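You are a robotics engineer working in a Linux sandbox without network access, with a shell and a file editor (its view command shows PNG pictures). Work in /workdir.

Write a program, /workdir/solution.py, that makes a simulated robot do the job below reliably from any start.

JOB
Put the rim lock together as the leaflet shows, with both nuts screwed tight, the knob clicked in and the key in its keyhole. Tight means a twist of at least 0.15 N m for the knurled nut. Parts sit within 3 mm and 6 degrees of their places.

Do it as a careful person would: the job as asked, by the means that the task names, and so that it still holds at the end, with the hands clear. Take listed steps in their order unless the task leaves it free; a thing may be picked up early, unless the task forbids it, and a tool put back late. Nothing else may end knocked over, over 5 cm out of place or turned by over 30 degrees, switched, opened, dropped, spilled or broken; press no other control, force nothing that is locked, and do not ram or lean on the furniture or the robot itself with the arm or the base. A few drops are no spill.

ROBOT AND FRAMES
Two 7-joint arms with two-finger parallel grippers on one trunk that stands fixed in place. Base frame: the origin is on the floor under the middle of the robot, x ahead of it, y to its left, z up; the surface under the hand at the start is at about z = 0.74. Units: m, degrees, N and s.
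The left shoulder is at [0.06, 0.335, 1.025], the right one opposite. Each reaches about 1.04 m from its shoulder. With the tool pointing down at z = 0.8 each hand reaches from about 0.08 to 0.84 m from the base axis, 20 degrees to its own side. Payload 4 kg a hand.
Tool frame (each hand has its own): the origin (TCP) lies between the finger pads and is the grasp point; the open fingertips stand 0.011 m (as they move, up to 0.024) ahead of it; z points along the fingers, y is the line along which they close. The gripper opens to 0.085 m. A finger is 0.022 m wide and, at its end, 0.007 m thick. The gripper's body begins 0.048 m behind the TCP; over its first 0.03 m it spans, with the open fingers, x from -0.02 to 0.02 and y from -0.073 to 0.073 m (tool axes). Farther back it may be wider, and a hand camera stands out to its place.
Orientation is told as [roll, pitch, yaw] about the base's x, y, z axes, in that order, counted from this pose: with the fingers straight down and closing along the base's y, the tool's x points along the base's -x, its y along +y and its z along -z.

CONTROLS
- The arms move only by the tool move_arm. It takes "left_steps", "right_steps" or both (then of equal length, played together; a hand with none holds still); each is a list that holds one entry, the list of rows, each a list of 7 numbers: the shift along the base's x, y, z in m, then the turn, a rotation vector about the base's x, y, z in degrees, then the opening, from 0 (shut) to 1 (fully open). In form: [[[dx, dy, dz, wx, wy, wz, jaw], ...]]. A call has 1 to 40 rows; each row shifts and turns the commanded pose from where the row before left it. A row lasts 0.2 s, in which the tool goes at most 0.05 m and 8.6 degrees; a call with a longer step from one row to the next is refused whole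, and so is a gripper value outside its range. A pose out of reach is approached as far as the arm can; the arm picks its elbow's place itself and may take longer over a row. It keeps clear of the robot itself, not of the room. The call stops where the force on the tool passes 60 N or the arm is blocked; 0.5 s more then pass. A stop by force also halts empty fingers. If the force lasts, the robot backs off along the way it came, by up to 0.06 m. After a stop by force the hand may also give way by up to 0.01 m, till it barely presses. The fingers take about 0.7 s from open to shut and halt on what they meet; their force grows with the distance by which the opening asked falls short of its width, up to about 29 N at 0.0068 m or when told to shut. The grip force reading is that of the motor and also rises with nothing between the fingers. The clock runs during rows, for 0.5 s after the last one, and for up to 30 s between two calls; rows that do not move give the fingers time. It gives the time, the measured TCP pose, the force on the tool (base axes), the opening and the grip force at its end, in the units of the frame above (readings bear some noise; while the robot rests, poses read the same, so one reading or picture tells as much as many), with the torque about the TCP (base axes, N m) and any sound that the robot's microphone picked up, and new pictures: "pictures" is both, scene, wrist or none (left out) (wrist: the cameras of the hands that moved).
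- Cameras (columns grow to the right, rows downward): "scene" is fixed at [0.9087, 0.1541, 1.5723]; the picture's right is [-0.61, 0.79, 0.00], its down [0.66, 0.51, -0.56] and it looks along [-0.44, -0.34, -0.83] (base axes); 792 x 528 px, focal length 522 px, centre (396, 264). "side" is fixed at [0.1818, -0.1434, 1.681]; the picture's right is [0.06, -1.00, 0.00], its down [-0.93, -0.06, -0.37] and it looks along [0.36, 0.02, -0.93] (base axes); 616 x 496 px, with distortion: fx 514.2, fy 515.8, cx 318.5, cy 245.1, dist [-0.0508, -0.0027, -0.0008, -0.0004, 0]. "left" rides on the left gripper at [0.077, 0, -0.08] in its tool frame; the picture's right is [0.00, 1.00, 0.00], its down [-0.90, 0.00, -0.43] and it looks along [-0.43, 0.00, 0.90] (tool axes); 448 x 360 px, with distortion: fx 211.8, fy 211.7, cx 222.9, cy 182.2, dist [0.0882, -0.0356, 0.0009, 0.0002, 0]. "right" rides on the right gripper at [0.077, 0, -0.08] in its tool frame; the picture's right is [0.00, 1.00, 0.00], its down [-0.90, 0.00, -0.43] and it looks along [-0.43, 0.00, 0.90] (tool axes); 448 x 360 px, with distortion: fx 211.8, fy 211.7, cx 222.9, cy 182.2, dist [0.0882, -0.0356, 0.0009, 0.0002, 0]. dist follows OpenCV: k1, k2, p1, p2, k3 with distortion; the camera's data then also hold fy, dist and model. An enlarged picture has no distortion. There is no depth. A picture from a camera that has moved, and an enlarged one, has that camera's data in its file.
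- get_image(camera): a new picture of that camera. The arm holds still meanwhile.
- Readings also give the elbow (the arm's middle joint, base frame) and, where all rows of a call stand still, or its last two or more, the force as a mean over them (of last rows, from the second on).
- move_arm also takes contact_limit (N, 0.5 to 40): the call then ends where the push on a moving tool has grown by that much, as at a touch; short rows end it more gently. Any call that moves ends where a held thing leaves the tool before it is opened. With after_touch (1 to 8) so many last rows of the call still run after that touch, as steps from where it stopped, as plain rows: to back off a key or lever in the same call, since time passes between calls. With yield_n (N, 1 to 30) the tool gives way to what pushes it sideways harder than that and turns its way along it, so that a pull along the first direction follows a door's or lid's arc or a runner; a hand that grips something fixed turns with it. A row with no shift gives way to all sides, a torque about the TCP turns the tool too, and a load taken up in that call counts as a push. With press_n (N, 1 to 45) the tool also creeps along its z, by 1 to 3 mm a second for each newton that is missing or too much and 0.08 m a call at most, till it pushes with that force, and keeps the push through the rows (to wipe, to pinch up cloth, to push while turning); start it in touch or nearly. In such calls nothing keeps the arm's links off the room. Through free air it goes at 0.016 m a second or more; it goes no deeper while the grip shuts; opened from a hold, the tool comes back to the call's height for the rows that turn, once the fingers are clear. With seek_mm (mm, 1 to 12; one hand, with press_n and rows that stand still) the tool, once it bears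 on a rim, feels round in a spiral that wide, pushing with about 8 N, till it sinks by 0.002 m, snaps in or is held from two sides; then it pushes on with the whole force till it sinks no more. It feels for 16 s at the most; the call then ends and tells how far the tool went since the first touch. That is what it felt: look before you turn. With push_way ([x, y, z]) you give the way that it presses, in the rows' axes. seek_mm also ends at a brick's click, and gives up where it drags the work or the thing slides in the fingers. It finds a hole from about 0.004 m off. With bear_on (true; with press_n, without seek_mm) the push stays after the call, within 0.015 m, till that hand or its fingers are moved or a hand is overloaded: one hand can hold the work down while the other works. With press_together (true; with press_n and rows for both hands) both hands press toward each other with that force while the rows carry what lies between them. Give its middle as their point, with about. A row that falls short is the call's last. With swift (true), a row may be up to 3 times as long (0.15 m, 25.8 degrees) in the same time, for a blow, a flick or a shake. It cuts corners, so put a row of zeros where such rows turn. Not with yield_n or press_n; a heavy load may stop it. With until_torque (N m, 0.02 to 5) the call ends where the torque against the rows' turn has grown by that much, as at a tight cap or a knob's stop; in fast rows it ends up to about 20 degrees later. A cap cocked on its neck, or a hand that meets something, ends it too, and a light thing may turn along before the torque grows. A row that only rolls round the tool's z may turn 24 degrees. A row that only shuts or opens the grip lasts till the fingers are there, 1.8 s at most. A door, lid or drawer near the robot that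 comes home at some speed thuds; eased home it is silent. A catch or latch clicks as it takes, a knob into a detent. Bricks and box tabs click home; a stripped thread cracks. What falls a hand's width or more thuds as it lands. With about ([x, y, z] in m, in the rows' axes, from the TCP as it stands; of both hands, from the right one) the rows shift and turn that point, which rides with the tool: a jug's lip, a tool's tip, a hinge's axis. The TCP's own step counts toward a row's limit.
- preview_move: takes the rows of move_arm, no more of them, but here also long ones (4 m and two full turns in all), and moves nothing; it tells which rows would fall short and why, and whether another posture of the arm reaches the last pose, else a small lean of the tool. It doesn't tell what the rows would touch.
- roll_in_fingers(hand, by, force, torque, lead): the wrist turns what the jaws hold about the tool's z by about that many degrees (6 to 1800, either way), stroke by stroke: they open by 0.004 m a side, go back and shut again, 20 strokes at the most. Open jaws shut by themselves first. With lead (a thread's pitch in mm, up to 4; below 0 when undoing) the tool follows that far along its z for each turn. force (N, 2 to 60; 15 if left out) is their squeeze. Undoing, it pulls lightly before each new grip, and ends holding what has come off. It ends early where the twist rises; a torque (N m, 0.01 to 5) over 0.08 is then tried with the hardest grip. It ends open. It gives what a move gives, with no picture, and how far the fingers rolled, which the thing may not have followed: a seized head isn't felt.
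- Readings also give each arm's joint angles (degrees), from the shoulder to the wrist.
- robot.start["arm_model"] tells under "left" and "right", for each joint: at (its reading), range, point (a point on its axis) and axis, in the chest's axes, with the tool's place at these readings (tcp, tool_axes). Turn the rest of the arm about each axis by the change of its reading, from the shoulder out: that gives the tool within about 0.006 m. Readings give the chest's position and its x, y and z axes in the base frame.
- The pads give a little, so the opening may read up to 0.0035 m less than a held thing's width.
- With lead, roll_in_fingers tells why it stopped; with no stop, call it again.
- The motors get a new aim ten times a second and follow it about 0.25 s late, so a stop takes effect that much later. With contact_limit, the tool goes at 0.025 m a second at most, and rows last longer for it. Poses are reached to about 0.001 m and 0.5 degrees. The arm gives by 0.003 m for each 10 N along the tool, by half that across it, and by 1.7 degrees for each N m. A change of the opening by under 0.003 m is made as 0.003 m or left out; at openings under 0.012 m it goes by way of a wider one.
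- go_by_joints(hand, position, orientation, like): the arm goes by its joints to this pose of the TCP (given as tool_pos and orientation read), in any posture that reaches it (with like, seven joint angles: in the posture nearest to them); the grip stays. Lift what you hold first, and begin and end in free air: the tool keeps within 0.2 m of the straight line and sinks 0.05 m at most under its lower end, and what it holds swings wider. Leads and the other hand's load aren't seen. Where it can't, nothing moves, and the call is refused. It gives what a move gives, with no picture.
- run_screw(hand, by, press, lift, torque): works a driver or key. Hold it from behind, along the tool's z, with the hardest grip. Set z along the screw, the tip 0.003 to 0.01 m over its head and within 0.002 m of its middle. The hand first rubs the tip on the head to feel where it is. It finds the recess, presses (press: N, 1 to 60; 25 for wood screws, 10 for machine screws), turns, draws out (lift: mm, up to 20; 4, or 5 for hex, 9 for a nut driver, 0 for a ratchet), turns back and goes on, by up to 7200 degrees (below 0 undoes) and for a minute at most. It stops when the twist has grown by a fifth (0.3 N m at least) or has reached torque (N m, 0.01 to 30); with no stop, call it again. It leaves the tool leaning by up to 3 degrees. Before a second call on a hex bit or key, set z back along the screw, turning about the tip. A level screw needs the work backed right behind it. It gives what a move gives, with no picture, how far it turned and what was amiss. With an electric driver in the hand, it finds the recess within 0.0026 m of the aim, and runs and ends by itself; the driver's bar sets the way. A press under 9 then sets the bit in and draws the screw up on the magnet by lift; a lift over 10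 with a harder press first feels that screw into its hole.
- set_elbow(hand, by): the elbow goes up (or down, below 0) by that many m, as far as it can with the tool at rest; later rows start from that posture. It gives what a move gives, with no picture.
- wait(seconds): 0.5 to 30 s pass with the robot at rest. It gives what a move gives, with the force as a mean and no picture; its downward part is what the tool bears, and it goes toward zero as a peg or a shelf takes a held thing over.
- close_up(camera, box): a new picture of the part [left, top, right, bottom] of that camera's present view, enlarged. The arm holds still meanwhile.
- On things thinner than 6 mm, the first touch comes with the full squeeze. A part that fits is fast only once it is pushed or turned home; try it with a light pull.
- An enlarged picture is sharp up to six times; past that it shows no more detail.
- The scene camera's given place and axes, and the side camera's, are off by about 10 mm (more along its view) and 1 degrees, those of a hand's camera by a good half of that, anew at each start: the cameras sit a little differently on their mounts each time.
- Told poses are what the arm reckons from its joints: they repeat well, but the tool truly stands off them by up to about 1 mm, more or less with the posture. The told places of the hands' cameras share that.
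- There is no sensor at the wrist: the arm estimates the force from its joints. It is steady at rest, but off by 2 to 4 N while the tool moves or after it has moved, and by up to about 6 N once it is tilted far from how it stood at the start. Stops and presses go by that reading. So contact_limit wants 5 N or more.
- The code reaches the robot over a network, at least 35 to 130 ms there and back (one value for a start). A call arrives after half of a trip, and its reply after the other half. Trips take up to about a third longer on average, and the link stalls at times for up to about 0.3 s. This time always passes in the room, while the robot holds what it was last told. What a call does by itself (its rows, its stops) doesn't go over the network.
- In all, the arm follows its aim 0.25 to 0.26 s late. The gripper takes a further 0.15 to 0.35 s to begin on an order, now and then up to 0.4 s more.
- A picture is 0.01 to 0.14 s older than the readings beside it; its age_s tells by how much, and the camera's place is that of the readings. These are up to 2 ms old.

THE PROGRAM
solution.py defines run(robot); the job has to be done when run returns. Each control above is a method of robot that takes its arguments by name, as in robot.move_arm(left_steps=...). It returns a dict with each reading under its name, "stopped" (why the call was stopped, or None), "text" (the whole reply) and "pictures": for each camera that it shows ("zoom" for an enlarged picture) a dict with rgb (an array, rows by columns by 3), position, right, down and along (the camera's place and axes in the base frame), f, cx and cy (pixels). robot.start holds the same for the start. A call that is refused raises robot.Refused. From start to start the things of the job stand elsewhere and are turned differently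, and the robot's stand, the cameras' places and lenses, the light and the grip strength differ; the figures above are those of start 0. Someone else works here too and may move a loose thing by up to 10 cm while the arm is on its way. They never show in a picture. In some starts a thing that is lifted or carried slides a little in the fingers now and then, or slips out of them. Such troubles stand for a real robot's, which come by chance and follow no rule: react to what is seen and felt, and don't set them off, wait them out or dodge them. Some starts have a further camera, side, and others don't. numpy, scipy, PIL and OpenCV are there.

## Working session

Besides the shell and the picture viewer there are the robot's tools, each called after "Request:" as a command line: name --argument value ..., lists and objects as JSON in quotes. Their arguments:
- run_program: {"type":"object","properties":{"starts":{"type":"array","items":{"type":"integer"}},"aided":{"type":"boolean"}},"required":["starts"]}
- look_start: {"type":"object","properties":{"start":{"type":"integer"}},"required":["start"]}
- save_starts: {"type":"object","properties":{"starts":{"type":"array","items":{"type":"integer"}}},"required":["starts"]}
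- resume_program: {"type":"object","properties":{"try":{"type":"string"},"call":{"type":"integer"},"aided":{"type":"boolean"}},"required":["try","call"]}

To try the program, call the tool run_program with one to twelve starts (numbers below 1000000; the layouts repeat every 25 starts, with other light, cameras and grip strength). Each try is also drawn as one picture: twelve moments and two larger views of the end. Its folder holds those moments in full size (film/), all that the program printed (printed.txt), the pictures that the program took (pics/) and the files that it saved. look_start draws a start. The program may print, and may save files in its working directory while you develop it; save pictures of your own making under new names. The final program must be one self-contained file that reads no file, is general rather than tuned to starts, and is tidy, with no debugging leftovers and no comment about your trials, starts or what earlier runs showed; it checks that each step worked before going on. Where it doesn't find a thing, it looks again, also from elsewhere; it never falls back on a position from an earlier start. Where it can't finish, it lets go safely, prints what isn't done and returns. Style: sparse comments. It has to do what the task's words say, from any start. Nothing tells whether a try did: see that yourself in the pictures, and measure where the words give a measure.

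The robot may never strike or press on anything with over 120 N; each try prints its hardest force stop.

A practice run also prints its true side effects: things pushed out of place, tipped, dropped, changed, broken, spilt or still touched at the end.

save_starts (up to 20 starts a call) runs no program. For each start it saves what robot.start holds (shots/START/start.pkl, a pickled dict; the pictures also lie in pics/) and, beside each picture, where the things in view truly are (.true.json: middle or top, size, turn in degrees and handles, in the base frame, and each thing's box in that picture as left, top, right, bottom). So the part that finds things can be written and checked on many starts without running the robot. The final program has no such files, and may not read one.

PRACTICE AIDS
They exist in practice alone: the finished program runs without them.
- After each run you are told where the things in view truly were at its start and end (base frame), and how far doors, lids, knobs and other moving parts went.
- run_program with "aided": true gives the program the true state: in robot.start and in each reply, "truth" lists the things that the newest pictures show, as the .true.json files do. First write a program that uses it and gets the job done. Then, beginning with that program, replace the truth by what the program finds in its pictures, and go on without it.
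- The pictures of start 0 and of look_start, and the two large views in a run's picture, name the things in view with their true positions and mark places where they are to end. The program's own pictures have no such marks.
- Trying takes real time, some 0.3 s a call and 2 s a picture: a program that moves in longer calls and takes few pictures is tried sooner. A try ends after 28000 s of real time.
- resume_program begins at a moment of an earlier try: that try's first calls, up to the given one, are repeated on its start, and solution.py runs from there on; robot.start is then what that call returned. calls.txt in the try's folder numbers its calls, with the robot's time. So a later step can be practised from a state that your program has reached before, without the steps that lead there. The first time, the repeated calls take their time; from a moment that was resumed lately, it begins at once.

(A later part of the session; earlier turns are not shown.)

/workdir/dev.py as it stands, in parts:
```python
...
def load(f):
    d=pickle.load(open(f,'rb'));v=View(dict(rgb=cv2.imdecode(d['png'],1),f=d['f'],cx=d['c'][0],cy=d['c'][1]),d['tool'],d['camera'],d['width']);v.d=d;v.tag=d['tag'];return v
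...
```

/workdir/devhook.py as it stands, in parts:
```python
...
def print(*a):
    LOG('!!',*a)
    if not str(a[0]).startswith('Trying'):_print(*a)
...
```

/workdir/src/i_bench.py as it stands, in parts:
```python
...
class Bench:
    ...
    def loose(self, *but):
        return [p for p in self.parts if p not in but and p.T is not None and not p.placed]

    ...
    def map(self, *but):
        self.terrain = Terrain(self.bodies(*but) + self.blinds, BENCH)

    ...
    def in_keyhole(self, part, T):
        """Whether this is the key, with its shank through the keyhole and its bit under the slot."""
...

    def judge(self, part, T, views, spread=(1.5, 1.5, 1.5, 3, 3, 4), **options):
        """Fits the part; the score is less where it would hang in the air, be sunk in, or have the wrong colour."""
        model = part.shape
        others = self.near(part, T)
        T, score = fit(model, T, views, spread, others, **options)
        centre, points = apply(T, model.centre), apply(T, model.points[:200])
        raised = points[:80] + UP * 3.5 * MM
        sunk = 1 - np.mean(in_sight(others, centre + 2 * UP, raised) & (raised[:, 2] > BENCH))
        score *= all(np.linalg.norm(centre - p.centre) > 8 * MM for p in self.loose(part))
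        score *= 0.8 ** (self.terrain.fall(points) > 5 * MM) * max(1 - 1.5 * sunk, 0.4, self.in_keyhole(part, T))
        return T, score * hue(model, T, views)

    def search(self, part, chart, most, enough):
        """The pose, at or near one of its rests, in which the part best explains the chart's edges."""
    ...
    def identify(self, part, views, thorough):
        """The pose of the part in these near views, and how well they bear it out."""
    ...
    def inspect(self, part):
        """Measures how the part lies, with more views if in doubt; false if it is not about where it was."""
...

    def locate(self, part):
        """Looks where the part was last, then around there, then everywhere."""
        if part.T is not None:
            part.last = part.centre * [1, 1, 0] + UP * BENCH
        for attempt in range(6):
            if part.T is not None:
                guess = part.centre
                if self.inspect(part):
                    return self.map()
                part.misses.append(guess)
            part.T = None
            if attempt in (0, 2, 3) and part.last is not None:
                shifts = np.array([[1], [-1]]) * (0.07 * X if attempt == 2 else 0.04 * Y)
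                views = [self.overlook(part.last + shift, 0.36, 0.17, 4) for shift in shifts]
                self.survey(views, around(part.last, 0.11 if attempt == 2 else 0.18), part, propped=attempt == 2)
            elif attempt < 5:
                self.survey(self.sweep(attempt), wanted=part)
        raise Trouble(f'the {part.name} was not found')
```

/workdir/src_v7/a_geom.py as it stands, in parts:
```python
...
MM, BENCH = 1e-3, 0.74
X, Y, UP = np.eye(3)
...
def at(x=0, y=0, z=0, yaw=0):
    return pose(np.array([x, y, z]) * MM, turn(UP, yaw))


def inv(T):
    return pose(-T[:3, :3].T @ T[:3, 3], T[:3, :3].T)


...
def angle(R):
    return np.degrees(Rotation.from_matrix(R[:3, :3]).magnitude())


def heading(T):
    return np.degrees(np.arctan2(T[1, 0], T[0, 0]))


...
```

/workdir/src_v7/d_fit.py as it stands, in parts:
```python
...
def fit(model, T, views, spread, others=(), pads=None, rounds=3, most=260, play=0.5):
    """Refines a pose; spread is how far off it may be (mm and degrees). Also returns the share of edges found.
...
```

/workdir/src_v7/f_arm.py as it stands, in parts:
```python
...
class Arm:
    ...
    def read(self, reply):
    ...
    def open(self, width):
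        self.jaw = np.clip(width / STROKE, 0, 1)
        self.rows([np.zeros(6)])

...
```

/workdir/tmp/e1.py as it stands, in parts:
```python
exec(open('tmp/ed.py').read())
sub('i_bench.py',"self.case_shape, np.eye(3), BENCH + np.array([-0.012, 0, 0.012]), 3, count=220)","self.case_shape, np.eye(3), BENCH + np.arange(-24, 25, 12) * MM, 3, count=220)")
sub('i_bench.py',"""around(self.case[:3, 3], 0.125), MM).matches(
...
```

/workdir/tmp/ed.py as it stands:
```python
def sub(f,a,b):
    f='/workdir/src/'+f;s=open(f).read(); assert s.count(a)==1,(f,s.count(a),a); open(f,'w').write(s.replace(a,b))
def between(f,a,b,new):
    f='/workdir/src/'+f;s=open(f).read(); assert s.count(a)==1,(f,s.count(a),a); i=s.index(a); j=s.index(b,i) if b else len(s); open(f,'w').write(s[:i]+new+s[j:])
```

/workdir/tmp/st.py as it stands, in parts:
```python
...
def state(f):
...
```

```bash
cd /workdir && ./py show.py 035_start40 88 89 111 112; cat src/h_parts.py
```

```text
# The parts, and the ways to take hold of them.

class Part:
    """goal: its place in the case. entry: the height above that at which it is lined up, in mm.

    sites: where to pinch it, as (point, width, line of closing or None for any across z, depths of the fingertips
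    under the point, cost). rests: the ways it can lie, as its upward direction, the right way first.
    twins: turns that change nothing at the goal. alikes: other poses that look nearly the same.
    strays: other ways in which it may come to sit at the goal, if not just its alikes.
    lead_in: how far out along x it is lowered, to be slid home. snug: where along its x it has least play.
    drop: the height at which it is let go. proud: how far above its goal it may stop and yet be in.
    """

    def __init__(self, name, shape, goal, entry, sites, rests, twins=(np.eye(4),), alikes=(), strays=None,
                 rolls=False, lead_in=0, snug=0, drop=0, proud=4.5, steepest=55, peg=False):
        self.name, self.shape, self.goal, self.entry, self.sites = name, shape, goal, entry * MM, sites
        self.rests, self.twins, self.alikes, self.rolls = unit(np.array(rests, float)), twins, alikes, rolls
        self.lead_in, self.snug, self.drop, self.proud = np.array([lead_in, snug, drop, proud]) * MM
        self.steepest, self.peg, self.strays = steepest, peg, alikes if strays is None else strays
        self.T, self.last, self.holder, self.placed = None, None, None, False
        self.attempts, self.balks, self.tried, self.misses, self.drags = 0, 0, [], [], []

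    @property
    def centre(self):
        return apply(self.T, self.shape.centre)

    @property
    def points(self):
        return apply(self.T, self.shape.points[:800])

    def lying(self, rest):
        """The pose at rest on a floor at the origin, rolled no more than it has to be."""
        if self.rolls:
            rest = turn(UP, np.degrees(np.arctan2(self.T[2, 1], self.T[2, 0]))) @ rest
        R = swing(unit(rest), UP)
        return pose(-R @ self.shape.centre * [1, 1, 0] - UP * (self.shape.points @ rest).min(), R)

    def grips(self, T, loosely=False):
        """The holds on the part when it lies at T: tool poses in its frame, widths and costs.

        With each comes the pose from which the fingers shut. Loose holds are off centre, or start askew and turn
        the part as they shut.
        """
        up = T[2, :3]
        upright = abs(up[2]) > 0.75
        floor = UP * np.sign(up[2]) if upright else up
        level = unit(np.cross(UP, up) + 1e-6 * Y)
        rolls = [a + b for a in (0, 180) for b in (0, 5, -5, 11, -11, 19, -19, 28, -28)]
        pitches = np.radians(np.arange(0, 360, 9))[:, None]
        liberties = [(0, 0)]
        if loosely:
            liberties += [(s * shift, s * skew) for s in (1, -1) for shift, skew in (
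                (3, 0), (6, 0), (9, 0), (12, 0), (0, 10), (0, 20), (0, 40), (5, 14), (5, -14))]
        found = []
        for point, width, closing, depths, cost in self.sites:
            pivot = pose(np.array(point) * MM)
            variants = [(shift, pivot @ pose(R=turn(up, skew)) @ inv(pivot), abs(shift) / 9 + abs(skew) / 10)
                        for shift, skew in liberties if not (skew and upright and closing is None)]
            lines = [closing, -closing] if closing is not None else [
                turn(UP, a) @ level for a in (range(0, 360, 15) if upright else rolls)]
            for y in lines:
                first = X if y[2] else UP
                zs = first * np.cos(pitches) + np.cross(y, first) * np.sin(pitches)
                for z in zs[(np.maximum(zs @ up, zs @ floor) < -0.55) & (abs(y @ up) < 0.5)]:
                    x = np.cross(y, z)
                    slope, sideways = abs(x @ floor) + 1e-6, unit(np.cross(y, floor))
                    for k, depth in enumerate(depths):
                        # A slanted finger holds the part near its lower corner.
                        aside = max(0, 11 - 0.4 * depth / slope) if slope > 0.08 else 0
                        past = (depth - (11 - aside) * slope) / -(z @ floor)
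                        origin = point + (past - tip(width)) * z + aside * np.sign(x @ floor) * x
                        for shift, S, extra in variants:
                            grip = pose((origin + shift * sideways) * MM, np.array([x, y, z]).T)
                            found.append((grip, S @ grip, width, cost + 0.4 * k + extra))
        grips, approaches = (np.reshape([f[k] for f in found], (-1, 4, 4)) for k in (0, 1))
        widths, costs = (np.array([f[k] for f in found], float) for k in (2, 3))
        for tried in self.tried:
            costs += 1.2 * np.exp(-np.linalg.norm(grips[:, :3, :3] - tried[:3, :3], axis=(1, 2)) ** 2 / 0.5)
        return grips, approaches, widths, costs

    def pinch(self, grip, width):
        """The part's width between the pads, and how far inside their rim they touch it; in mm."""
        x, y, z = (apply(inv(grip), self.shape.points[:2500]) / MM).T
        inside = np.minimum(11 - np.abs(x), tip(width) - z)
        if inside.max() < 0 or z[np.abs(x) < 22].min() < -40:
            return 0, 0
        y, inside = y[inside > -0.7], inside[inside > -0.7]
        return 2 * np.abs(y).max(), min(inside[side > side.max() - 0.5].max() for side in (y, -y))

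    def bite(self, grip, width):
        """How far inside their rim the pads hold the part; zero where that is no sound hold."""
        span, depth = self.pinch(grip, width)
        return depth if 0.7 * width < span < width + 1.4 and depth > 1.3 else 0


def kit():
    """The parts in the leaflet's order."""
    def spins(step):
        return [at(yaw=a) for a in range(0, 360, step)]

    def lever(name, colour, side, z, entry):
        sites = [((x, 0, 2), 19.8, Y, (3, 1.4), c) for x, c in ((22, 0), (14, 0.5))]
        sites += [((13.5, 0, 2), 44.8, X, (1.4,), 2.2)] + [((x, 0, 2), 4, UP, (6, 0, -5), 1) for x in (7, 30, -3)]
        return Part(name, lever_shape(colour, side), at(*PINS[0], z), entry, sites, [UP, -UP], drop=1.5, proud=4)

    def nut(post):
        sites = [((0, 0, 8.5), 25.2, None, (5, 3, 1), 0), ((0, 0, 17), 25.2, None, (10,), 1.5),
                 ((0, 0, 2), 14, None, (2.2,), 1), ((0, 0, -6.9), 14, None, (6,), 1.5),
                 ((0, 0, 6.4), 12.9, UP, (8,), 2)]
        return Part('knurled nut', nut_shape(), at(*post, 38), 11, sites, [UP, X, -UP], spins(30), rolls=True,
                    proud=8.2, steepest=2.5, peg=True)

    screws = [at(0, 0, PITCH * a / 360, a) for a in range(-360, 361, 45) if a]
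    flip = pose(R=turn(X, 180))
    slumps = [at(x, 0, z) @ pose(R=turn(Y, a)) for x, z, a in ((0, 0.9, 17), (-10.3, 4.4, 39), (3.3, 2.8, -9))]
    return [
        Part('latch spring', spring_shape(), at(-53.8, 27.1, FLOOR + 5) @ pose(R=turn(Y, 90)), 6,
             [((0, 0, z), 10, None, (2.8, 1.8), abs(z) / 4) for z in (0, -7, 7, -16, 16)]
             + [((0, 0, 0), 32.3, UP, (3.5, 1), 4)], [X, UP],
             [T @ F for T in spins(5) for F in (np.eye(4), flip)], screws, rolls=True, drop=4.4),
        Part('latch bolt', latch_shape(), at(25.5, 27.1, FLOOR), 10,
             [((x, 0, 5.2), 7.6, Y, (3.7, 1.7, -0.5), abs(x - 8) / 15) for x in (8, -4, 18, -18, -36)]
             + [((42, 0, 9), 17.5, Y, (6, 2), 3), ((8, 0, 5.2), 10.4, UP, (3, 1), 0), ((44, 0, 7), 14, UP, (7,), 3)],
             [UP, Y, -Y, -UP], lead_in=6, snug=35),
        Part('follower', follower_shape(), at(*HUB, FLOOR - 2.7, 0.7), 15,
             [((0, 0, 12), 17.8, None, (6,), 0), ((0, 0, 18.5), 17.8, None, (6.5, 5.5, 4.4), 1.2),
              ((0, 0, 5), 17.8, X, (3,), 1), ((0, 0, 10.15), 20.3, UP, (6, 2), 1.5)],
             [UP, (0.95, -0.32, 0), (-0.95, -0.32, 0), -UP], alikes=spins(90)[1:], peg=True),
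        Part('dead bolt', dead_bolt_shape(), at(*PINS[0], FLOOR), 19,
             [((x, 0, 2.85), 19.6, Y, (1.7,), abs(x - 40) / 15) for x in (40, 30, 18, 0)]
             + [((64, 0, 8), 21.6, Y, (6, 2, -1.5), 1.5), ((64, 0, 7), 14, UP, (7, 2), 0)],
             [UP, Y, -Y, (0.12, 0, -1)]),
        lever('brass lever', BRASS, 1, FLOOR + 5.8, 13), lever('blued lever', BLUE, -1, FLOOR + 9.8, 9),
        Part('lock cover', Model(cover_solids()), at(0, 0, RIM), 13,
             [((*HUB, 8), 26, turn(UP, a) @ X, (4.8,), abs(a) / 40) for a in range(-75, 91, 15)], [UP], steepest=20),
        nut(POSTS[0]), nut(POSTS[1]),
        Part('door knob', knob_shape(), at(*HUB, 20.6), 32.4,
             [((0, 0, 58.2), 44, None, (16, 11, 6), 0)] + [((0, 0, z), 10.7, None, (5, 3), 5) for z in (17, 11)],
             [(0.95, 0, 0.31), UP, -UP], spins(90), [at(yaw=a) for a in (-30, -15, 15, 30, 45)], strays=[],
             rolls=True, proud=7, peg=True),
        Part('door key', key_shape(), at(*KEYHOLE, 12), 29,
             [((x, 0, 59.9), 4.3, Y, (9, 6, 1.5), abs(x) / 3) for x in (0, -6, 6)]
             + [((0, 0, z), 6, None, (2.8, 2), c) for z, c in ((29, 0), (12, 2))]
             + [((0, 0, 59.9), 25.3, X, (1.8,), 3)], [UP, Y, -Y], alikes=spins(90)[1:], strays=slumps,
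             proud=2.2, steepest=30)]
```

View /workdir/tmp/a.png

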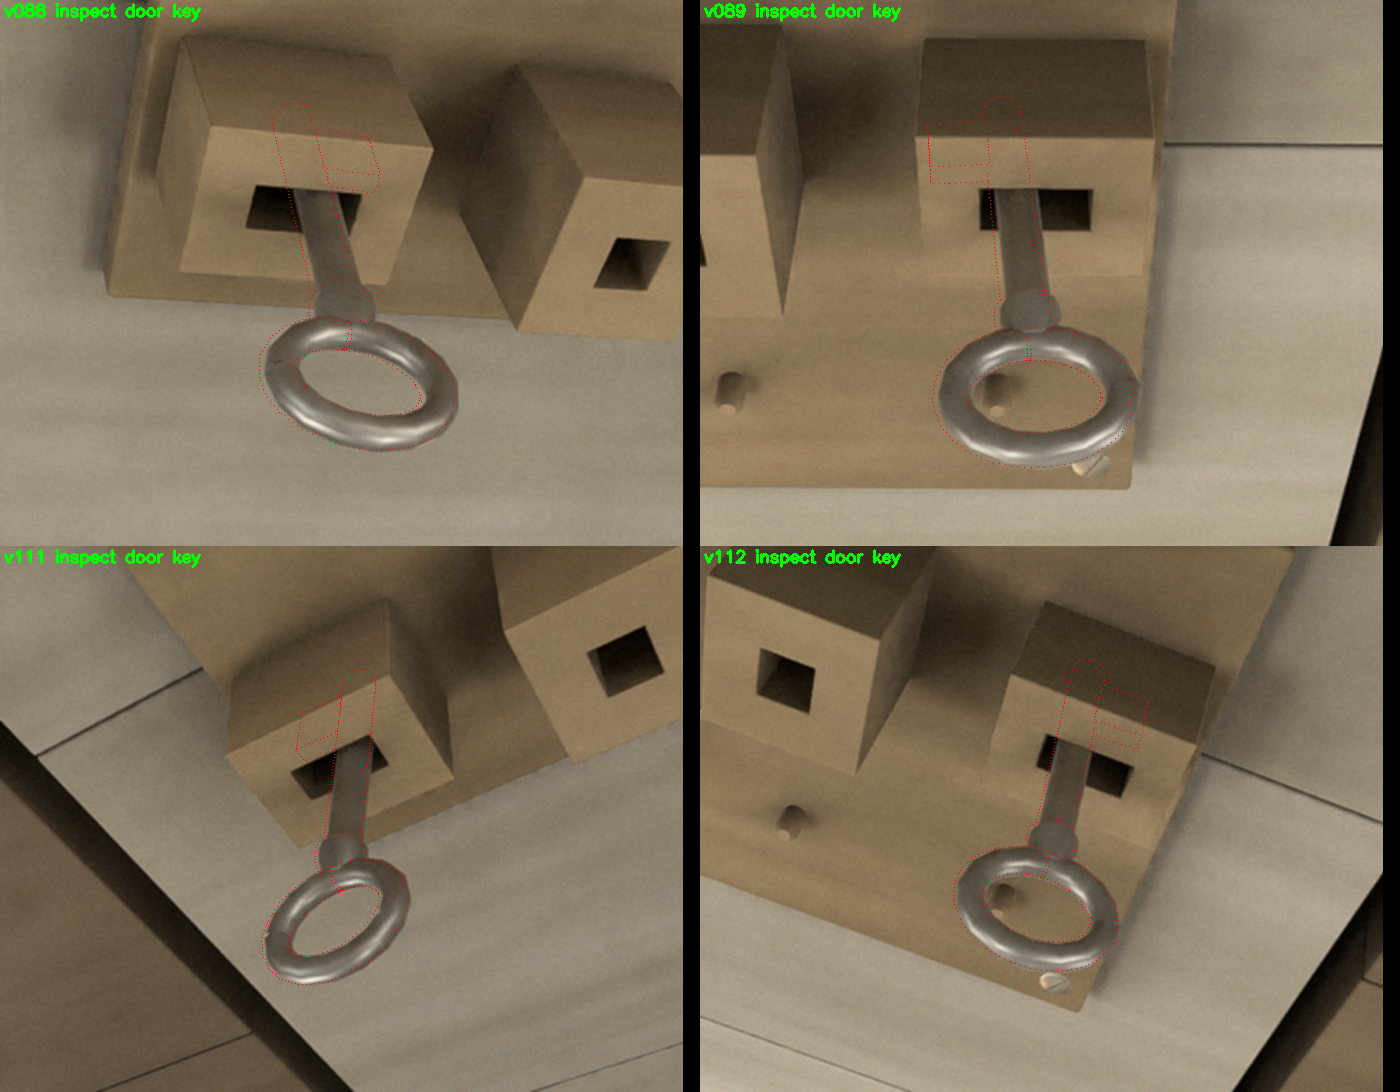

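```bash
cd /workdir && cat > tmp/e2.py <<'E'
exec(open('tmp/ed.py').read())
sub('i_bench.py','''    def judge(self, part, T, views, spread''','''    def bit_in_slot(self, part, T):
        """The pose, turned half round if that brings the key's hidden bit into the slot that the key stands in."""
        other = T @ at(yaw=180)
        stowed = (part is self.key and np.linalg.norm((other - part.holder)[:3, 3]) < 7 * MM
                  and angle(inv(part.holder) @ other) < 40)
        return other if stowed or self.in_keyhole(part, other) else T

    def judge(self, part, T, views, spread''')
sub('i_bench.py','''        T, score = fit(model, T, views, spread, others, **options)
''','''        T, score = fit(model, self.bit_in_slot(part, T), views, spread, others, **options)
''')
E
./py tmp/e2.py; cat tmp/st.py | head -30; ls runs/035_start40/s*.pkl
```

```text
from dev import *
def state(f):
    d=pickle.load(open(f,'rb'))
    class R:start=d['start']
    job=Job(R);job.case=d['case']
    job.fixtures=list(zip([job.case_shape,lever_board_shape(),key_board_shape()],d['fix']))
    job.blinds=[(leaflet_room(),T) for T in d['blinds'][:-1]]+[(surroundings(),job.case)]
    for p,(T,pl) in zip(job.parts,d['parts']):p.T,p.placed=T,pl
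    job.key.holder=d['fix'][2]@at(25.7, 26, 7.6) @ pose(R=turn(Y, 4))
    for a,x in zip(job.arms,d['arms']):a.camera,a.T,a.aim,a.jaw,a.width=x
    job.map();return job
runs/035_start40/s0116.pkl
runs/035_start40/s0151.pkl
runs/035_start40/s0200.pkl
runs/035_start40/s0232.pkl
runs/035_start40/s0272.pkl
runs/035_start40/s0323.pkl
runs/035_start40/s0355.pkl
runs/035_start40/s0412.pkl
runs/035_start40/s0474.pkl
runs/035_start40/s0510.pkl
runs/035_start40/s0553.pkl
runs/035_start40/s0602.pkl
runs/035_start40/s0670.pkl
runs/035_start40/s0824.pkl
```

```bash
cd /workdir && cat > tmp/e3.py <<'E'
exec(open('tmp/ed.py').read())
sub('i_bench.py','''        T, score = fit(model, self.bit_in_slot(part, T), views, spread, others, **options)
''','''        T, score = fit(model, T, views, spread, others, **options)
        T = self.bit_in_slot(part, T)
''')
E
./py tmp/e3.py; cat > tmp/t1.py <<'E'
exec(open('tmp/st.py').read())
for d in sorted(glob.glob('runs/03[145]_*')):
    L=open(d+'/log.txt').read()
    m=re.search(r'SAVE door key call (\d+).*?v(\d+) inspect door key',L,re.S)
    job=state(f'{d}/s{int(m[1]):04d}.pkl');V=[load(f'{d}/v{int(m[2])+i:03d}.pkl') for i in (0,1)]
    job.map(job.key);T,s=job.identify(job.key,V,False)
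    print(d,round(s,2),round(heading(T)),(T-job.key.holder)[:3,3]*1e3,flush=True)
E
OMP_NUM_THREADS=1 ./py tmp/t1.py | grep -v "^    "
```

```text
runs/031_start75 0.68 -90 [0.177 0.209 0.754]
runs/031_start76 0.69 -90 [-0.195 -0.2    0.12 ]
runs/031_start78 0.69 -90 [0.47  0.432 0.746]
runs/031_start80 0.69 -90 [ 0.561 -0.351  1.164]
runs/031_start82 0.68 -90 [-0.01  -0.336  0.906]
runs/031_start84 0.7 -90 [ 1.085 -0.691  0.388]
runs/031_start85 0.64 -90 [ 1.661 -0.424  0.645]
runs/031_start86 0.68 -91 [ 1.583  0.968 -0.067]
runs/034_start15 0.73 -90 [0.059 0.205 0.289]
runs/035_start37 0.69 -90 [ 0.24  -0.119  0.823]
runs/035_start38 0.63 -90 [0.192 0.042 0.8  ]
runs/035_start39 0.65 -90 [0.736 1.101 0.395]
runs/035_start40 0.72 -90 [-0.579  0.793  0.305]
runs/035_start41 0.67 -90 [0.164 0.058 1.126]
runs/035_start42 0.66 -90 [ 0.628 -0.199  0.656]
runs/035_start43 0.74 -90 [-0.291 -0.286  0.647]
runs/035_start44 0.7 -90 [ 0.136 -0.043  0.321]
```

```bash
cd /workdir && for s in 42 43 39; do echo == $s; grep "SAVE\|!!\|found\|inspect .* moved\|down\|ransack\|seated 0" runs/035_start$s/log.txt | cut -c1-150; done
```

```text
== 42
  21  found lock cover 0.79 [-201.89 -161.19    7.22] up [ 0. -0.  1.]
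  25  found latch bolt 0.72 [   3.86 -105.31    6.74] up [-0.    0.01  1.  ]
  29  found dead bolt 0.78 [ 214.38 -145.19    7.23] up [ 0.01 -0.    1.  ]
  35  found door knob 0.63 [ -59.36 -190.28   14.43] up [ 0.94 -0.15  0.3 ]
  39  found knurled nut 0.76 [   9.21 -155.27    6.06] up [ 0.01 -0.01  1.  ]
  42  found knurled nut 0.66 [   9.19 -155.26   17.91] up [-0.01  0.01  1.  ]
  48  found latch spring 0.53 [-98.36 127.1    5.38] up [-0.71 -0.71 -0.01]
  51  found follower 0.59 [-223.75  120.03    9.52] up [0.01 0.01 1.  ]
  51 == SAVE latch spring call 134 clock 169.2 157.6
  56  inspect latch spring 0.66 [-98.57 126.85   5.68] moved [-0.25  0.21  0.3 ] up [-0.77 -0.64  0.01] fall 0.5
  57  down False short 0.33 miss [ 0.48 -0.05] F [-0.4  2.2 -2.6]
  59  seated 0.53
  59 == SAVE latch bolt call 167 clock 249.6 157.6
  60  inspect latch bolt 0.78 [   3.94 -105.4     7.38] moved [-0.1  -0.08  0.64] up [-0.    0.02  1.  ] fall -0.0
  62  down False short 0.33 miss [ 0.33 -0.76] F [-0.3  1.6  0.7]
  62  seated 0.76
  66  seated 0.53
  66 == SAVE follower call 224 clock 318.8 294.4
  66  inspect follower 0.81 [-224.21  119.6    10.6 ] moved [-0.43  0.46  1.08] up [-0.  0.  1.] fall 0.2
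  67  down False short 0.94 miss [0.61 0.29] F [-0.1  2.   3.5]
  68  seated 0.63
  68 == SAVE dead bolt call 259 clock 367.9 294.4
  68  inspect dead bolt 0.65 [ 215.09 -145.42    6.96] moved [-0.23 -0.71 -0.27] up [-0.   -0.01  1.  ] fall -0.2
  69  down True short 0.54 miss [ 0.35 -0.09] F [-1.4 -0.4 -0.3]
  69  seated 0.8
  69 == SAVE brass lever call 297 clock 417.4 294.4
  70  inspect brass lever 0.79 [-190.66  -38.08   19.36] moved [-0.14  0.36  0.08] up [0. 0. 1.] fall 0.0
  71  down False short -0.33 miss [-0.04  0.  ] F [-1.1 -0.2 -1.2]
  71  seated 0.8
  71 == SAVE blued lever call 330 clock 462.0 294.4
  72  inspect blued lever 0.82 [-190.46    0.6    19.21] moved [0.6  0.28 0.07] up [-0. -0.  1.] fall -0.1
  72  down False short -0.08 miss [ 0.5  -0.12] F [ 0.5 -0.4 -2.5]
  73  seated 0.75
  76  seated 0.56
  76  seated 0.73
  77  seated 0.69
  77 == SAVE lock cover call 389 clock 528.0 294.4
  78  inspect lock cover 0.85 [-201.83 -161.23    7.31] moved [-0.04 -0.06  0.09] up [0. 0. 1.] fall -0.1
  79  down False short 0.48 miss [ 0.11 -0.34] F [-1.3  1.2  0.6]
  80  seated 0.7
  80  seated 0.71
  80 == SAVE knurled nut call 459 clock 580.2 294.4
  89        ransack 56 [0.3  0.29 0.24]
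  90  inspect knurled nut 0.32 [   9.62 -155.33    6.96] moved [-0.06 -0.41  0.9 ] up [0.01 0.   1.  ] fall -24.1
 102        ransack 56 [0.29 0.28 0.23]
 103  inspect knurled nut 0.29 [   9.23 -155.55    6.39] moved [-0.22  0.39 -0.58] up [0.01 0.01 1.  ] fall -24.7
 107  found knurled nut 0.26 [  11.13 -152.84   30.  ] up [0.39 0.02 0.92]
 115        ransack 56 [0.24 0.23 0.22]
 115  inspect knurled nut 0.31 [   2.49 -143.51   23.48] moved [ 9.32  8.64 -6.52] up [-0.    0.02  1.  ] fall -6.2
 126        ransack 56 [0.29 0.23 0.22]
 127  inspect knurled nut 0.27 [   8.85 -155.2     7.07] moved [-11.68  -6.38 -16.41] up [0. 0. 1.] fall -22.5
 133  found knurled nut 0.64 [116.54  76.77   5.75] up [-0.02 -0.02  1.  ]
 134  inspect knurled nut 0.85 [116.44  76.21   6.55] moved [-0.56  0.11  0.8 ] up [-0. -0.  1.] fall 0.0
 135  down True short 4.19 miss [-0.53  0.04] F [-0.9 -2.2  4.8]
 135  seated 0.77
 135 == SAVE knurled nut call 593 clock 736.1 954.6
 136  inspect knurled nut 0.8 [   9.34 -155.09    6.71] moved [-0.04 -0.38 -9.01] up [-0.   -0.01  1.  ] fall 0.0
 137  down True short 5.81 miss [-0.1   0.42] F [-0.5 -1.4  4.3]
 138  seated 0.87
 138 == SAVE door knob call 627 clock 736.1 1169.9
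 140  inspect door knob 0.65 [ -59.2  -190.1    15.45] moved [-0.27 -0.41  1.03] up [0.94 0.03 0.33] fall -0.1
 146  down True short 1.13 miss [0.2  0.41] F [ 0.7 -3.7  4.2]
 147  seated 0.64
 147 == SAVE door key call 691 clock 1253.4 1280.9
 149  inspect door key 0.66 [193.65  25.71  43.83] moved [-0.01  0.49  0.84] up [-0.08  0.    1.  ] fall -23.7
 151  down False short 0.73 miss [0.34 0.15] F [ 0. -1.  6.]
 153  seated 0.55
 153 == SAVE door key call 740 clock 1339.8 1366.0
 156  inspect door key 0.57 [16.7  -0.86 48.18] moved [-0.13 -0.89  0.32] up [0. 0. 1.] fall -25.6
 157  seated 0.56
 159  down True short -0.06 miss [0.08 0.11] F [-2.2 -2.4  5.3]
 161  seated 0.62
 161 !! The lock is assembled.
== 43
  21  found lock cover 0.8 [-137.28 -175.26    7.21] up [-0.  0.  1.]
  25  found latch bolt 0.76 [  77.34 -108.1     7.18] up [-0.  0.  1.]
  29  found dead bolt 0.74 [ 102.68 -219.98    5.88] up [0.01 0.02 1.  ]
  35  found door knob 0.66 [200.01  93.37  14.12] up [0.93 0.25 0.27]
  38  found knurled nut 0.65 [ 43.04 127.92   5.88] up [-0.02 -0.    1.  ]
  47  found knurled nut 0.34 [-193.45   28.72   17.45] up [-0.21  0.01  0.98]
  53  found latch spring 0.64 [ -3.16 134.01   4.51] up [-0.72 -0.69 -0.02]
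  57  found follower 0.49 [-187.56   25.21   19.92] up [-0.21 -0.24  0.95]
  57 == SAVE latch spring call 119 clock 82.5 143.7
  62  inspect latch spring 0.68 [ -3.22 133.     4.93] moved [-1.01  0.06  0.42] up [-0.7   0.71  0.  ] fall 0.1
  62 !! Trying again: the latch spring slipped out of the fingers.
  62 == SAVE latch spring call 140 clock 82.5 204.4
  81        ransack 56 [0.18 0.17 0.16]
  88  inspect latch spring 0.28 [-33.35  62.74  45.68] moved [-38.38  14.04  40.29] up [-0.34 -0.24  0.91] fall 0.0
 120        ransack 56 [0.13 0.13 0.13]
 130  inspect latch spring 0.16 [-60.2   53.36  52.19] moved [-9.41 26.84  6.49] up [-0.04  0.01  1.  ] fall 0.0
 134  found knurled nut 0.31 [-181.76   32.13   42.07] up [-0.33  0.01 -0.94]
 137  found latch spring 0.63 [-113.95   79.25    3.97] up [-0.71  0.7  -0.01]
 142  inspect latch spring 0.65 [-114.15   79.28    4.91] moved [0.03 0.2  0.94] up [-0.69  0.72 -0.  ] fall 0.0
 143  down False short 0.33 miss [-0.05  0.6 ] F [0.9 1.7 1. ]
 145  seated 0.67
 145 == SAVE latch bolt call 206 clock 82.5 342.6
 146  inspect latch bolt 0.72 [  77.13 -108.18    7.4 ] moved [-0.08  0.2   0.22] up [-0.    0.03  1.  ] fall 0.1
 147  down False short 0.38 miss [ 0.31 -0.51] F [-0.1  0.2  3.1]
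 147  seated 0.79
 151  seated 0.66
 151 == SAVE follower call 261 clock 409.4 356.2
 152  inspect follower 0.85 [-193.39   26.92   19.68] moved [ 0.67  5.34 -0.43] up [ 0.29 -0.31  0.91] fall 0.2
 153  down False short 0.27 miss [ 0.34 -0.13] F [-1.5  0.7  2.5]
 153  seated 0.81
 153 == SAVE dead bolt call 298 clock 453.8 356.2
 154  inspect dead bolt 0.76 [ 102.88 -220.22    7.51] moved [-0.24 -0.19  1.63] up [0.01 0.01 1.  ] fall -0.2
 154  down True short 0.48 miss [0.02 0.43] F [ 0.7 -0.3 -0.3]
 155  seated 0.83
 155 == SAVE brass lever call 339 clock 501.1 356.2
 155  inspect brass lever 0.84 [-190.22  -38.31   19.18] moved [-0.49 -0.35 -0.08] up [-0.  0.  1.] fall 0.0
 156  down False short -0.22 miss [ 0.15 -0.19] F [-0.2 -0.7 -1.1]
 156  seated 0.83
 156 == SAVE blued lever call 375 clock 547.6 356.2
 157  inspect blued lever 0.8 [-190.53   -0.12   19.12] moved [-0.89 -0.68 -0.07] up [-0. -0.  1.] fall 0.0
 158  down False short -0.01 miss [0.04 0.06] F [ 2.  -0.4 -1.4]
 158  seated 0.8
 161  seated 0.56
 162  seated 0.82
 162  seated 0.74
 162 == SAVE latch spring call 433 clock 610.7 356.2
 167  inspect latch spring 0.63 [-55.46  27.27  19.6 ] moved [-0.22 -3.06 -0.35] up [0.07 1.   0.01] fall 0.1
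 171  seated 0.62
 171 == SAVE lock cover call 447 clock 630.8 356.2
 171  inspect lock cover 0.85 [-136.89 -175.87    7.31] moved [-0.62 -0.39  0.1 ] up [-0. -0.  1.] fall -0.0
 173  down True short 1.22 miss [0.5  0.25] F [ 0.7 -0.8 -3.5]
 174  seated 0.73
 174 == SAVE knurled nut call 509 clock 682.2 356.2
 174  inspect knurled nut 0.81 [ 43.51 127.29   6.52] moved [-1.01 -0.17  0.88] up [-0.  0.  1.] fall 0.1
 175  down True short 5.62 miss [-0.67  0.25] F [-0.4  1.7  0. ]
 176  seated 0.75
 176 == SAVE knurled nut call 547 clock 701.8 915.1
 186  found knurled nut 0.5 [224.99 -21.66   7.72] up [-0.28  0.35  0.9 ]
 187  inspect knurled nut 0.79 [222.61 -22.5   10.26] moved [-0.84  2.38  2.54] up [-0.62  0.4   0.67] fall -0.0
 189  down True short 6.09 miss [-0.46 -0.05] F [ 0.3  1.4 -0.1]
 189  seated 0.74
 189 == SAVE door knob call 631 clock 701.8 1167.6
 191  inspect door knob 0.65 [200.22  93.33  14.91] moved [-0.18 -0.13  0.88] up [0.92 0.24 0.31] fall -0.1
 197  down True short 1.39 miss [-0.09  0.06] F [-1.9  0.5  1.3]
 198  seated 0.64
 198 == SAVE door key call 701 clock 1261.8 1295.0
 200  inspect door key 0.74 [193.72  26.12  43.82] moved [-0.82 -0.31  0.84] up [-0.08 -0.01  1.  ] fall -23.7
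 202  down False short -0.13 miss [-0.36 -0.08] F [1.4 1.9 2.8]
 204  seated 0.6
 204 !! The lock is assembled.
== 39
  21  found lock cover 0.71 [ -52.64 -151.1     7.42] up [-0.01 -0.    1.  ]
  25  found latch bolt 0.71 [ 140.93 -236.48    7.54] up [-0.01  0.01  1.  ]
  29  found dead bolt 0.66 [  79.54 -166.74    6.57] up [-0.   -0.02  1.  ]
  48  found door knob 0.45 [82.48 31.7  29.62] up [ 1.   -0.02  0.03]
  52  found knurled nut 0.68 [ 189.56 -127.28    6.55] up [0.   0.04 1.  ]
  56  found knurled nut 0.6 [-61.35 106.73   6.89] up [-0.02 -0.01  1.  ]
  61  found latch spring 0.5 [-183.55  103.66    5.7 ] up [-0.89  0.45  0.09]
  65  found follower 0.54 [  58.49 -109.89   10.88] up [0.01 0.02 1.  ]
  65 == SAVE latch spring call 126 clock 161.7 150.6
  69  inspect latch spring 0.55 [-183.7   103.92    5.32] moved [ 0.26  0.15 -0.38] up [-0.91  0.42 -0.01] fall 0.1
  71  down False short -0.87 miss [0.41 0.7 ] F [0.6 1.4 1.2]
  73  seated 0.6
  73 == SAVE latch bolt call 159 clock 239.9 150.6
  73  inspect latch bolt 0.64 [ 140.6  -237.18    7.51] moved [-0.69  0.33 -0.02] up [-0.01 -0.01  1.  ] fall -0.1
  75  inspect door knob 0.67 [83.71 32.43 25.29] moved [ 0.72 -1.24 -4.33] up [1.   0.05 0.05] fall 0.0
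  82 == SAVE latch bolt call 199 clock 271.3 303.0
  83  inspect latch bolt 0.67 [ 141.26 -236.51    7.2 ] moved [ 0.67 -0.66 -0.32] up [-0.   -0.01  1.  ] fall -0.1
  83 !! Trying again: the latch bolt is not where it was.
  83 == SAVE latch bolt call 215 clock 324.8 315.1
  84  inspect latch bolt 0.73 [  97.67 -210.85    7.79] moved [25.73 44.71  0.56] up [-0.02  0.06  1.  ] fall -0.5
  85  inspect latch bolt 0.68 [  97.39 -210.8     7.35] moved [ 0.05  0.27 -0.44] up [0.   0.05 1.  ] fall -0.2
  86  down True short 1.21 miss [ 0.29 -0.2 ] F [-0.1 -0.1  1.8]
  87  seated 0.71
  90  seated 0.59
  90 == SAVE latch spring call 278 clock 392.8 315.1
  97  inspect latch spring 0.66 [-56.26  26.32  19.69] moved [-0.2   0.03  2.26] up [-0.75 -0.66 -0.  ] fall 0.1
 101  seated 0.55
 101 == SAVE follower call 292 clock 418.5 315.1
 102  inspect follower 0.73 [  58.19 -110.01   10.32] moved [-0.12  0.3  -0.56] up [-0.   -0.01  1.  ] fall 0.1
 103 !! Trying again: the follower slipped out of the fingers.
 103 == SAVE follower call 307 clock 445.5 315.1
 106  inspect follower 0.72 [  81.62 -139.53    7.73] moved [-29.99 -23.44  -2.51] up [ 0.94 -0.33  0.01] fall 0.0
 112  inspect follower 0.7 [  81.79 -139.5     7.54] moved [ 0.03 -0.17 -0.19] up [ 0.95 -0.31 -0.  ] fall 0.0
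 118 == SAVE follower call 344 clock 463.1 527.7
 119  inspect follower 0.78 [ 200.33 -209.98   10.2 ] moved [-0.28 -0.17  0.11] up [0. 0. 1.] fall 0.0
 120  down False short 0.09 miss [-0.09 -0.28] F [-0.8  0.3  5. ]
 120  seated 0.54
 120 == SAVE dead bolt call 385 clock 592.5 544.4
 121  inspect dead bolt 0.64 [  78.7  -166.67    7.25] moved [0.07 0.84 0.68] up [-0.01  0.01  1.  ] fall -0.3
 122  down False short 0.20 miss [0.13 0.06] F [-1.5  1.   4.8]
 122  seated 0.72
 122 == SAVE brass lever call 423 clock 637.1 544.4
 123  inspect brass lever 0.83 [-191.08  -38.65   19.4 ] moved [-0.38  0.9  -0.73] up [-0.   -0.01  1.  ] fall 0.0
 123  down False short -0.04 miss [ 0.   -0.31] F [0.1 0.1 2.2]
 124  seated 0.8
 124 == SAVE blued lever call 456 clock 686.6 544.4
 124  inspect blued lever 0.75 [-190.87   -0.54   19.4 ] moved [-0.12  0.72 -0.77] up [ 0.   -0.02  1.  ] fall -0.0
 125  down False short -0.39 miss [-0.33  0.17] F [0.8 1.7 1.7]
 125  seated 0.76
 129  seated 0.56
 130  seated 0.69
 131  seated 0.63
 131 == SAVE lock cover call 513 clock 755.6 544.4
 132  inspect lock cover 0.78 [ -52.49 -151.38    7.27] moved [-0.28 -0.16 -0.15] up [-0. -0.  1.] fall -0.0
 133  down True short 0.98 miss [-0.9   0.21] F [0.8 0.4 0.2]
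 134  seated 0.64
 134 == SAVE knurled nut call 575 clock 803.8 544.4
 134  inspect knurled nut 0.75 [ 188.62 -127.75    6.6 ] moved [-0.46  0.94  0.05] up [0.01 0.01 1.  ] fall 0.1
 135  down True short 6.06 miss [0.17 0.5 ] F [-0.1  1.   1.6]
 135  seated 0.72
 135 == SAVE knurled nut call 610 clock 1024.5 544.4
 137  inspect knurled nut 0.84 [-61.01 107.48   6.79] moved [ 0.75 -0.34 -0.1 ] up [0.01 0.   1.  ] fall 0.0
 142 == SAVE knurled nut call 635 clock 1066.4 544.4
 143  inspect knurled nut 0.87 [ -60.18 -129.1     6.71] moved [ 0.61 -0.01  0.16] up [ 0.01 -0.    1.  ] fall 0.0
 145  down True short 5.80 miss [ 0.69 -0.1 ] F [1.1 0.4 1.8]
 145  seated 0.8
 145 == SAVE door knob call 670 clock 1295.8 544.4
 148  inspect door knob 0.61 [-202.52 -151.74   15.28] moved [-2.14  2.71 -0.68] up [0.94 0.14 0.3 ] fall -0.2
 153  down False short 0.97 miss [ 0.62 -0.3 ] F [ 0.9 -1.3  4.7]
 154  seated 0.6
 154 == SAVE door key call 744 clock 1403.9 1369.2
 155  inspect door key 0.65 [193.25  26.73  43.7 ] moved [0.47 0.84 0.39] up [-0.08  0.    1.  ] fall -24.0
 159  down False short -0.27 miss [ 0.79 -0.5 ] F [-1.  -0.3  2.7]
 161  seated 0.5
 161 !! The lock is assembled.
```

```bash
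cd /workdir && grep -B1 "misfit latch spring" runs/035_start43/log.txt runs/035_start39/log.txt | cut -c1-170;  grep -A12 "down False short 0.73" runs/035_start42/log.txt | cut -c1-170
```

```text
runs/035_start43/log.txt-  62       [v008 inspect latch spring] ERR [-0.63  0.83 -0.02] tilt 90/0 yaw -81/10
runs/035_start43/log.txt:  62  misfit latch spring [ 25.29 105.9  -14.62] 80.5
--
runs/035_start43/log.txt- 142       [v017 inspect latch spring] ERR [ 0.53  0.69 -0.1 ] tilt 90/62 yaw 124/-147
runs/035_start43/log.txt: 142  misfit latch spring [-30.17  52.18 -14.64] 56.5
--
runs/035_start43/log.txt- 145       [v021 seated latch spring] ERR [-0.02  0.96 -0.42] tilt 90/105 yaw -126/-90
runs/035_start43/log.txt: 145  misfit latch spring [-0.83  0.58  0.06] 0.3
--
runs/035_start43/log.txt- 151       [v029 seated latch spring] ERR [-0.12 -0.02  0.21] tilt 90/105 yaw -180/-90
runs/035_start43/log.txt: 151  misfit latch spring [-0.84  0.48  0.69] 0.5
--
runs/035_start43/log.txt- 161       [v055 seated latch spring] ERR [-0.21  3.02 -0.08] tilt 90/105 yaw -180/-90
runs/035_start43/log.txt: 161  misfit latch spring [-2.36  0.39  0.41] 0.1
--
runs/035_start43/log.txt- 167       [v061 inspect latch spring] ERR [-0.43 -0.05 -0.43] tilt 90/105 yaw -179/-90
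runs/035_start43/log.txt: 167  misfit latch spring [-0.83  0.17  0.05] 0.6
--
runs/035_start43/log.txt- 171       [v063 seated latch spring] ERR [-0.13 -1.15 -0.3 ] tilt 90/105 yaw 1/-90
runs/035_start43/log.txt: 171  misfit latch spring [-0.28  0.47  0.18] 0.7
--
runs/035_start39/log.txt-  69       [v008 inspect latch spring] ERR [0.48 0.62 0.04] tilt 90/0 yaw 148/-123
runs/035_start39/log.txt:  69  misfit latch spring [-64.95  76.82 -14.23] 32.7
--
runs/035_start39/log.txt-  73       [v012 seated latch spring] ERR [ 0.91 -2.08 -0.85] tilt 90/15 yaw -0/-90
runs/035_start39/log.txt:  73  misfit latch spring [-0.03 -0.54 -0.22] 0.4
--
runs/035_start39/log.txt-  90       [v031 seated latch spring] ERR [ 0.87  0.29 -2.76] tilt 89/15 yaw -177/-90
runs/035_start39/log.txt:  90  misfit latch spring [-1.22 -0.58 -2.12] 0.9
--
runs/035_start39/log.txt-  97       [v033 inspect latch spring] ERR [ 0.66  0.32 -0.5 ] tilt 90/15 yaw 180/-90
runs/035_start39/log.txt:  97  misfit latch spring [-1.23 -0.78  0.14] 0.3
--
runs/035_start39/log.txt- 101       [v035 seated latch spring] ERR [ 0.95 -0.15 -0.08] tilt 90/15 yaw 179/-90
runs/035_start39/log.txt: 101  misfit latch spring [-1.   -0.5   0.56] 0.5
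--
runs/035_start39/log.txt- 129       [v070 seated latch spring] ERR [ 0.78 -0.1  -0.3 ] tilt 91/15 yaw 179/-90
runs/035_start39/log.txt: 129  misfit latch spring [-1.02 -0.67  0.34] 0.7
 151  down False short 0.73 miss [0.34 0.15] F [ 0. -1.  6.]
 152  case 0.71 [ 0.47 -0.15  0.16 -0.01  0.   -0.12]
 152  case 0.68 [ 0.86 -0.22 -0.29  0.06  0.01 -0.07]
 153       [v102 seated door key] ERR [ 1.16  0.19 -0.27] tilt 0/0 yaw -84/-84
 153       [v103 seated door key] ERR [ 1.16  0.19 -0.27] tilt 0/0 yaw -84/-84
 153  misfit door key [-0.19  0.28  0.19] 5.6
 153  seated 0.55
 153 == SAVE door key call 740 clock 1339.8 1366.0
 156  inspect door key 0.57 [16.7  -0.86 48.18] moved [-0.13 -0.89  0.32] up [0. 0. 1.] fall -25.6
 156       [v104 inspect door key] ERR [ 1.02 -0.7   0.05] tilt 0/0 yaw -84/-84
 156       [v105 inspect door key] ERR [ 1.02 -0.7   0.05] tilt 0/0 yaw -84/-84
 156  misfit door key [0.7  0.14 0.51] 5.9
 157  case 0.72 [ 0.69  0.01  0.35  0.03 -0.   -0.12]
```

```bash
cd /workdir && cat > tmp/e4.py <<'E'
exec(open('tmp/ed.py').read())
sub('i_bench.py','''        score *= all(np.linalg.norm(centre - p.centre) > 8 * MM for p in self.loose(part))
''','''        score *= all(np.linalg.norm((centre - p.centre) * [1, 1, p.name != part.name]) > 8 * MM
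                     for p in self.loose(part))
''')
between('i_bench.py','''    def locate(self, part):''','''            if attempt in (0, 2, 3) and''','''    def bear_out(self, part):
        """Whether the part is about where it is thought to be; if not, that place is forgotten."""
        guess = part.centre
        if not self.inspect(part):
            part.misses.append(guess)
            part.T = None
        return part.T is not None

    def locate(self, part):
        """Looks where the part was last, then around there, then everywhere."""
        if part.T is not None:
            part.last = part.centre * [1, 1, 0] + UP * BENCH
        for attempt in range(6):
            if part.T is not None and self.bear_out(part):
                return self.map()
            if attempt == 3:
                # It may have been taken for one of the others.
                for other in self.loose():
                    self.bear_out(other)
''')
E
cat tmp/ed.py; ./py tmp/e4.py; tail -32 src/i_bench.py
```

```text
def sub(f,a,b):
    f='/workdir/src/'+f;s=open(f).read(); assert s.count(a)==1,(f,s.count(a),a); open(f,'w').write(s.replace(a,b))
def between(f,a,b,new):
    f='/workdir/src/'+f;s=open(f).read(); assert s.count(a)==1,(f,s.count(a),a); i=s.index(a); j=s.index(b,i) if b else len(s); open(f,'w').write(s[:i]+new+s[j:])
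            if score < 0.27 or score > 0.48 and np.linalg.norm(part.centre - guess) < 12 * MM:
                break
        return score > 0.4

    def bear_out(self, part):
        """Whether the part is about where it is thought to be; if not, that place is forgotten."""
        guess = part.centre
        if not self.inspect(part):
            part.misses.append(guess)
            part.T = None
        return part.T is not None

    def locate(self, part):
        """Looks where the part was last, then around there, then everywhere."""
        if part.T is not None:
            part.last = part.centre * [1, 1, 0] + UP * BENCH
        for attempt in range(6):
            if part.T is not None and self.bear_out(part):
                return self.map()
            if attempt == 3:
                # It may have been taken for one of the others.
                for other in self.loose():
                    self.bear_out(other)
            if attempt in (0, 2, 3) and part.last is not None:
                shifts = np.array([[1], [-1]]) * (0.07 * X if attempt == 2 else 0.04 * Y)
                views = [self.overlook(part.last + shift, 0.36, 0.17, 4) for shift in shifts]
                self.survey(views, around(part.last, 0.11 if attempt == 2 else 0.18), part, propped=attempt == 2)
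            elif attempt < 5:
                self.survey(self.sweep(attempt), wanted=part)
        raise Trouble(f'the {part.name} was not found')
```

```bash
cd /workdir && cp -r src src_v8 && ./build devhook.py
```

```text
2286 solution.py
```

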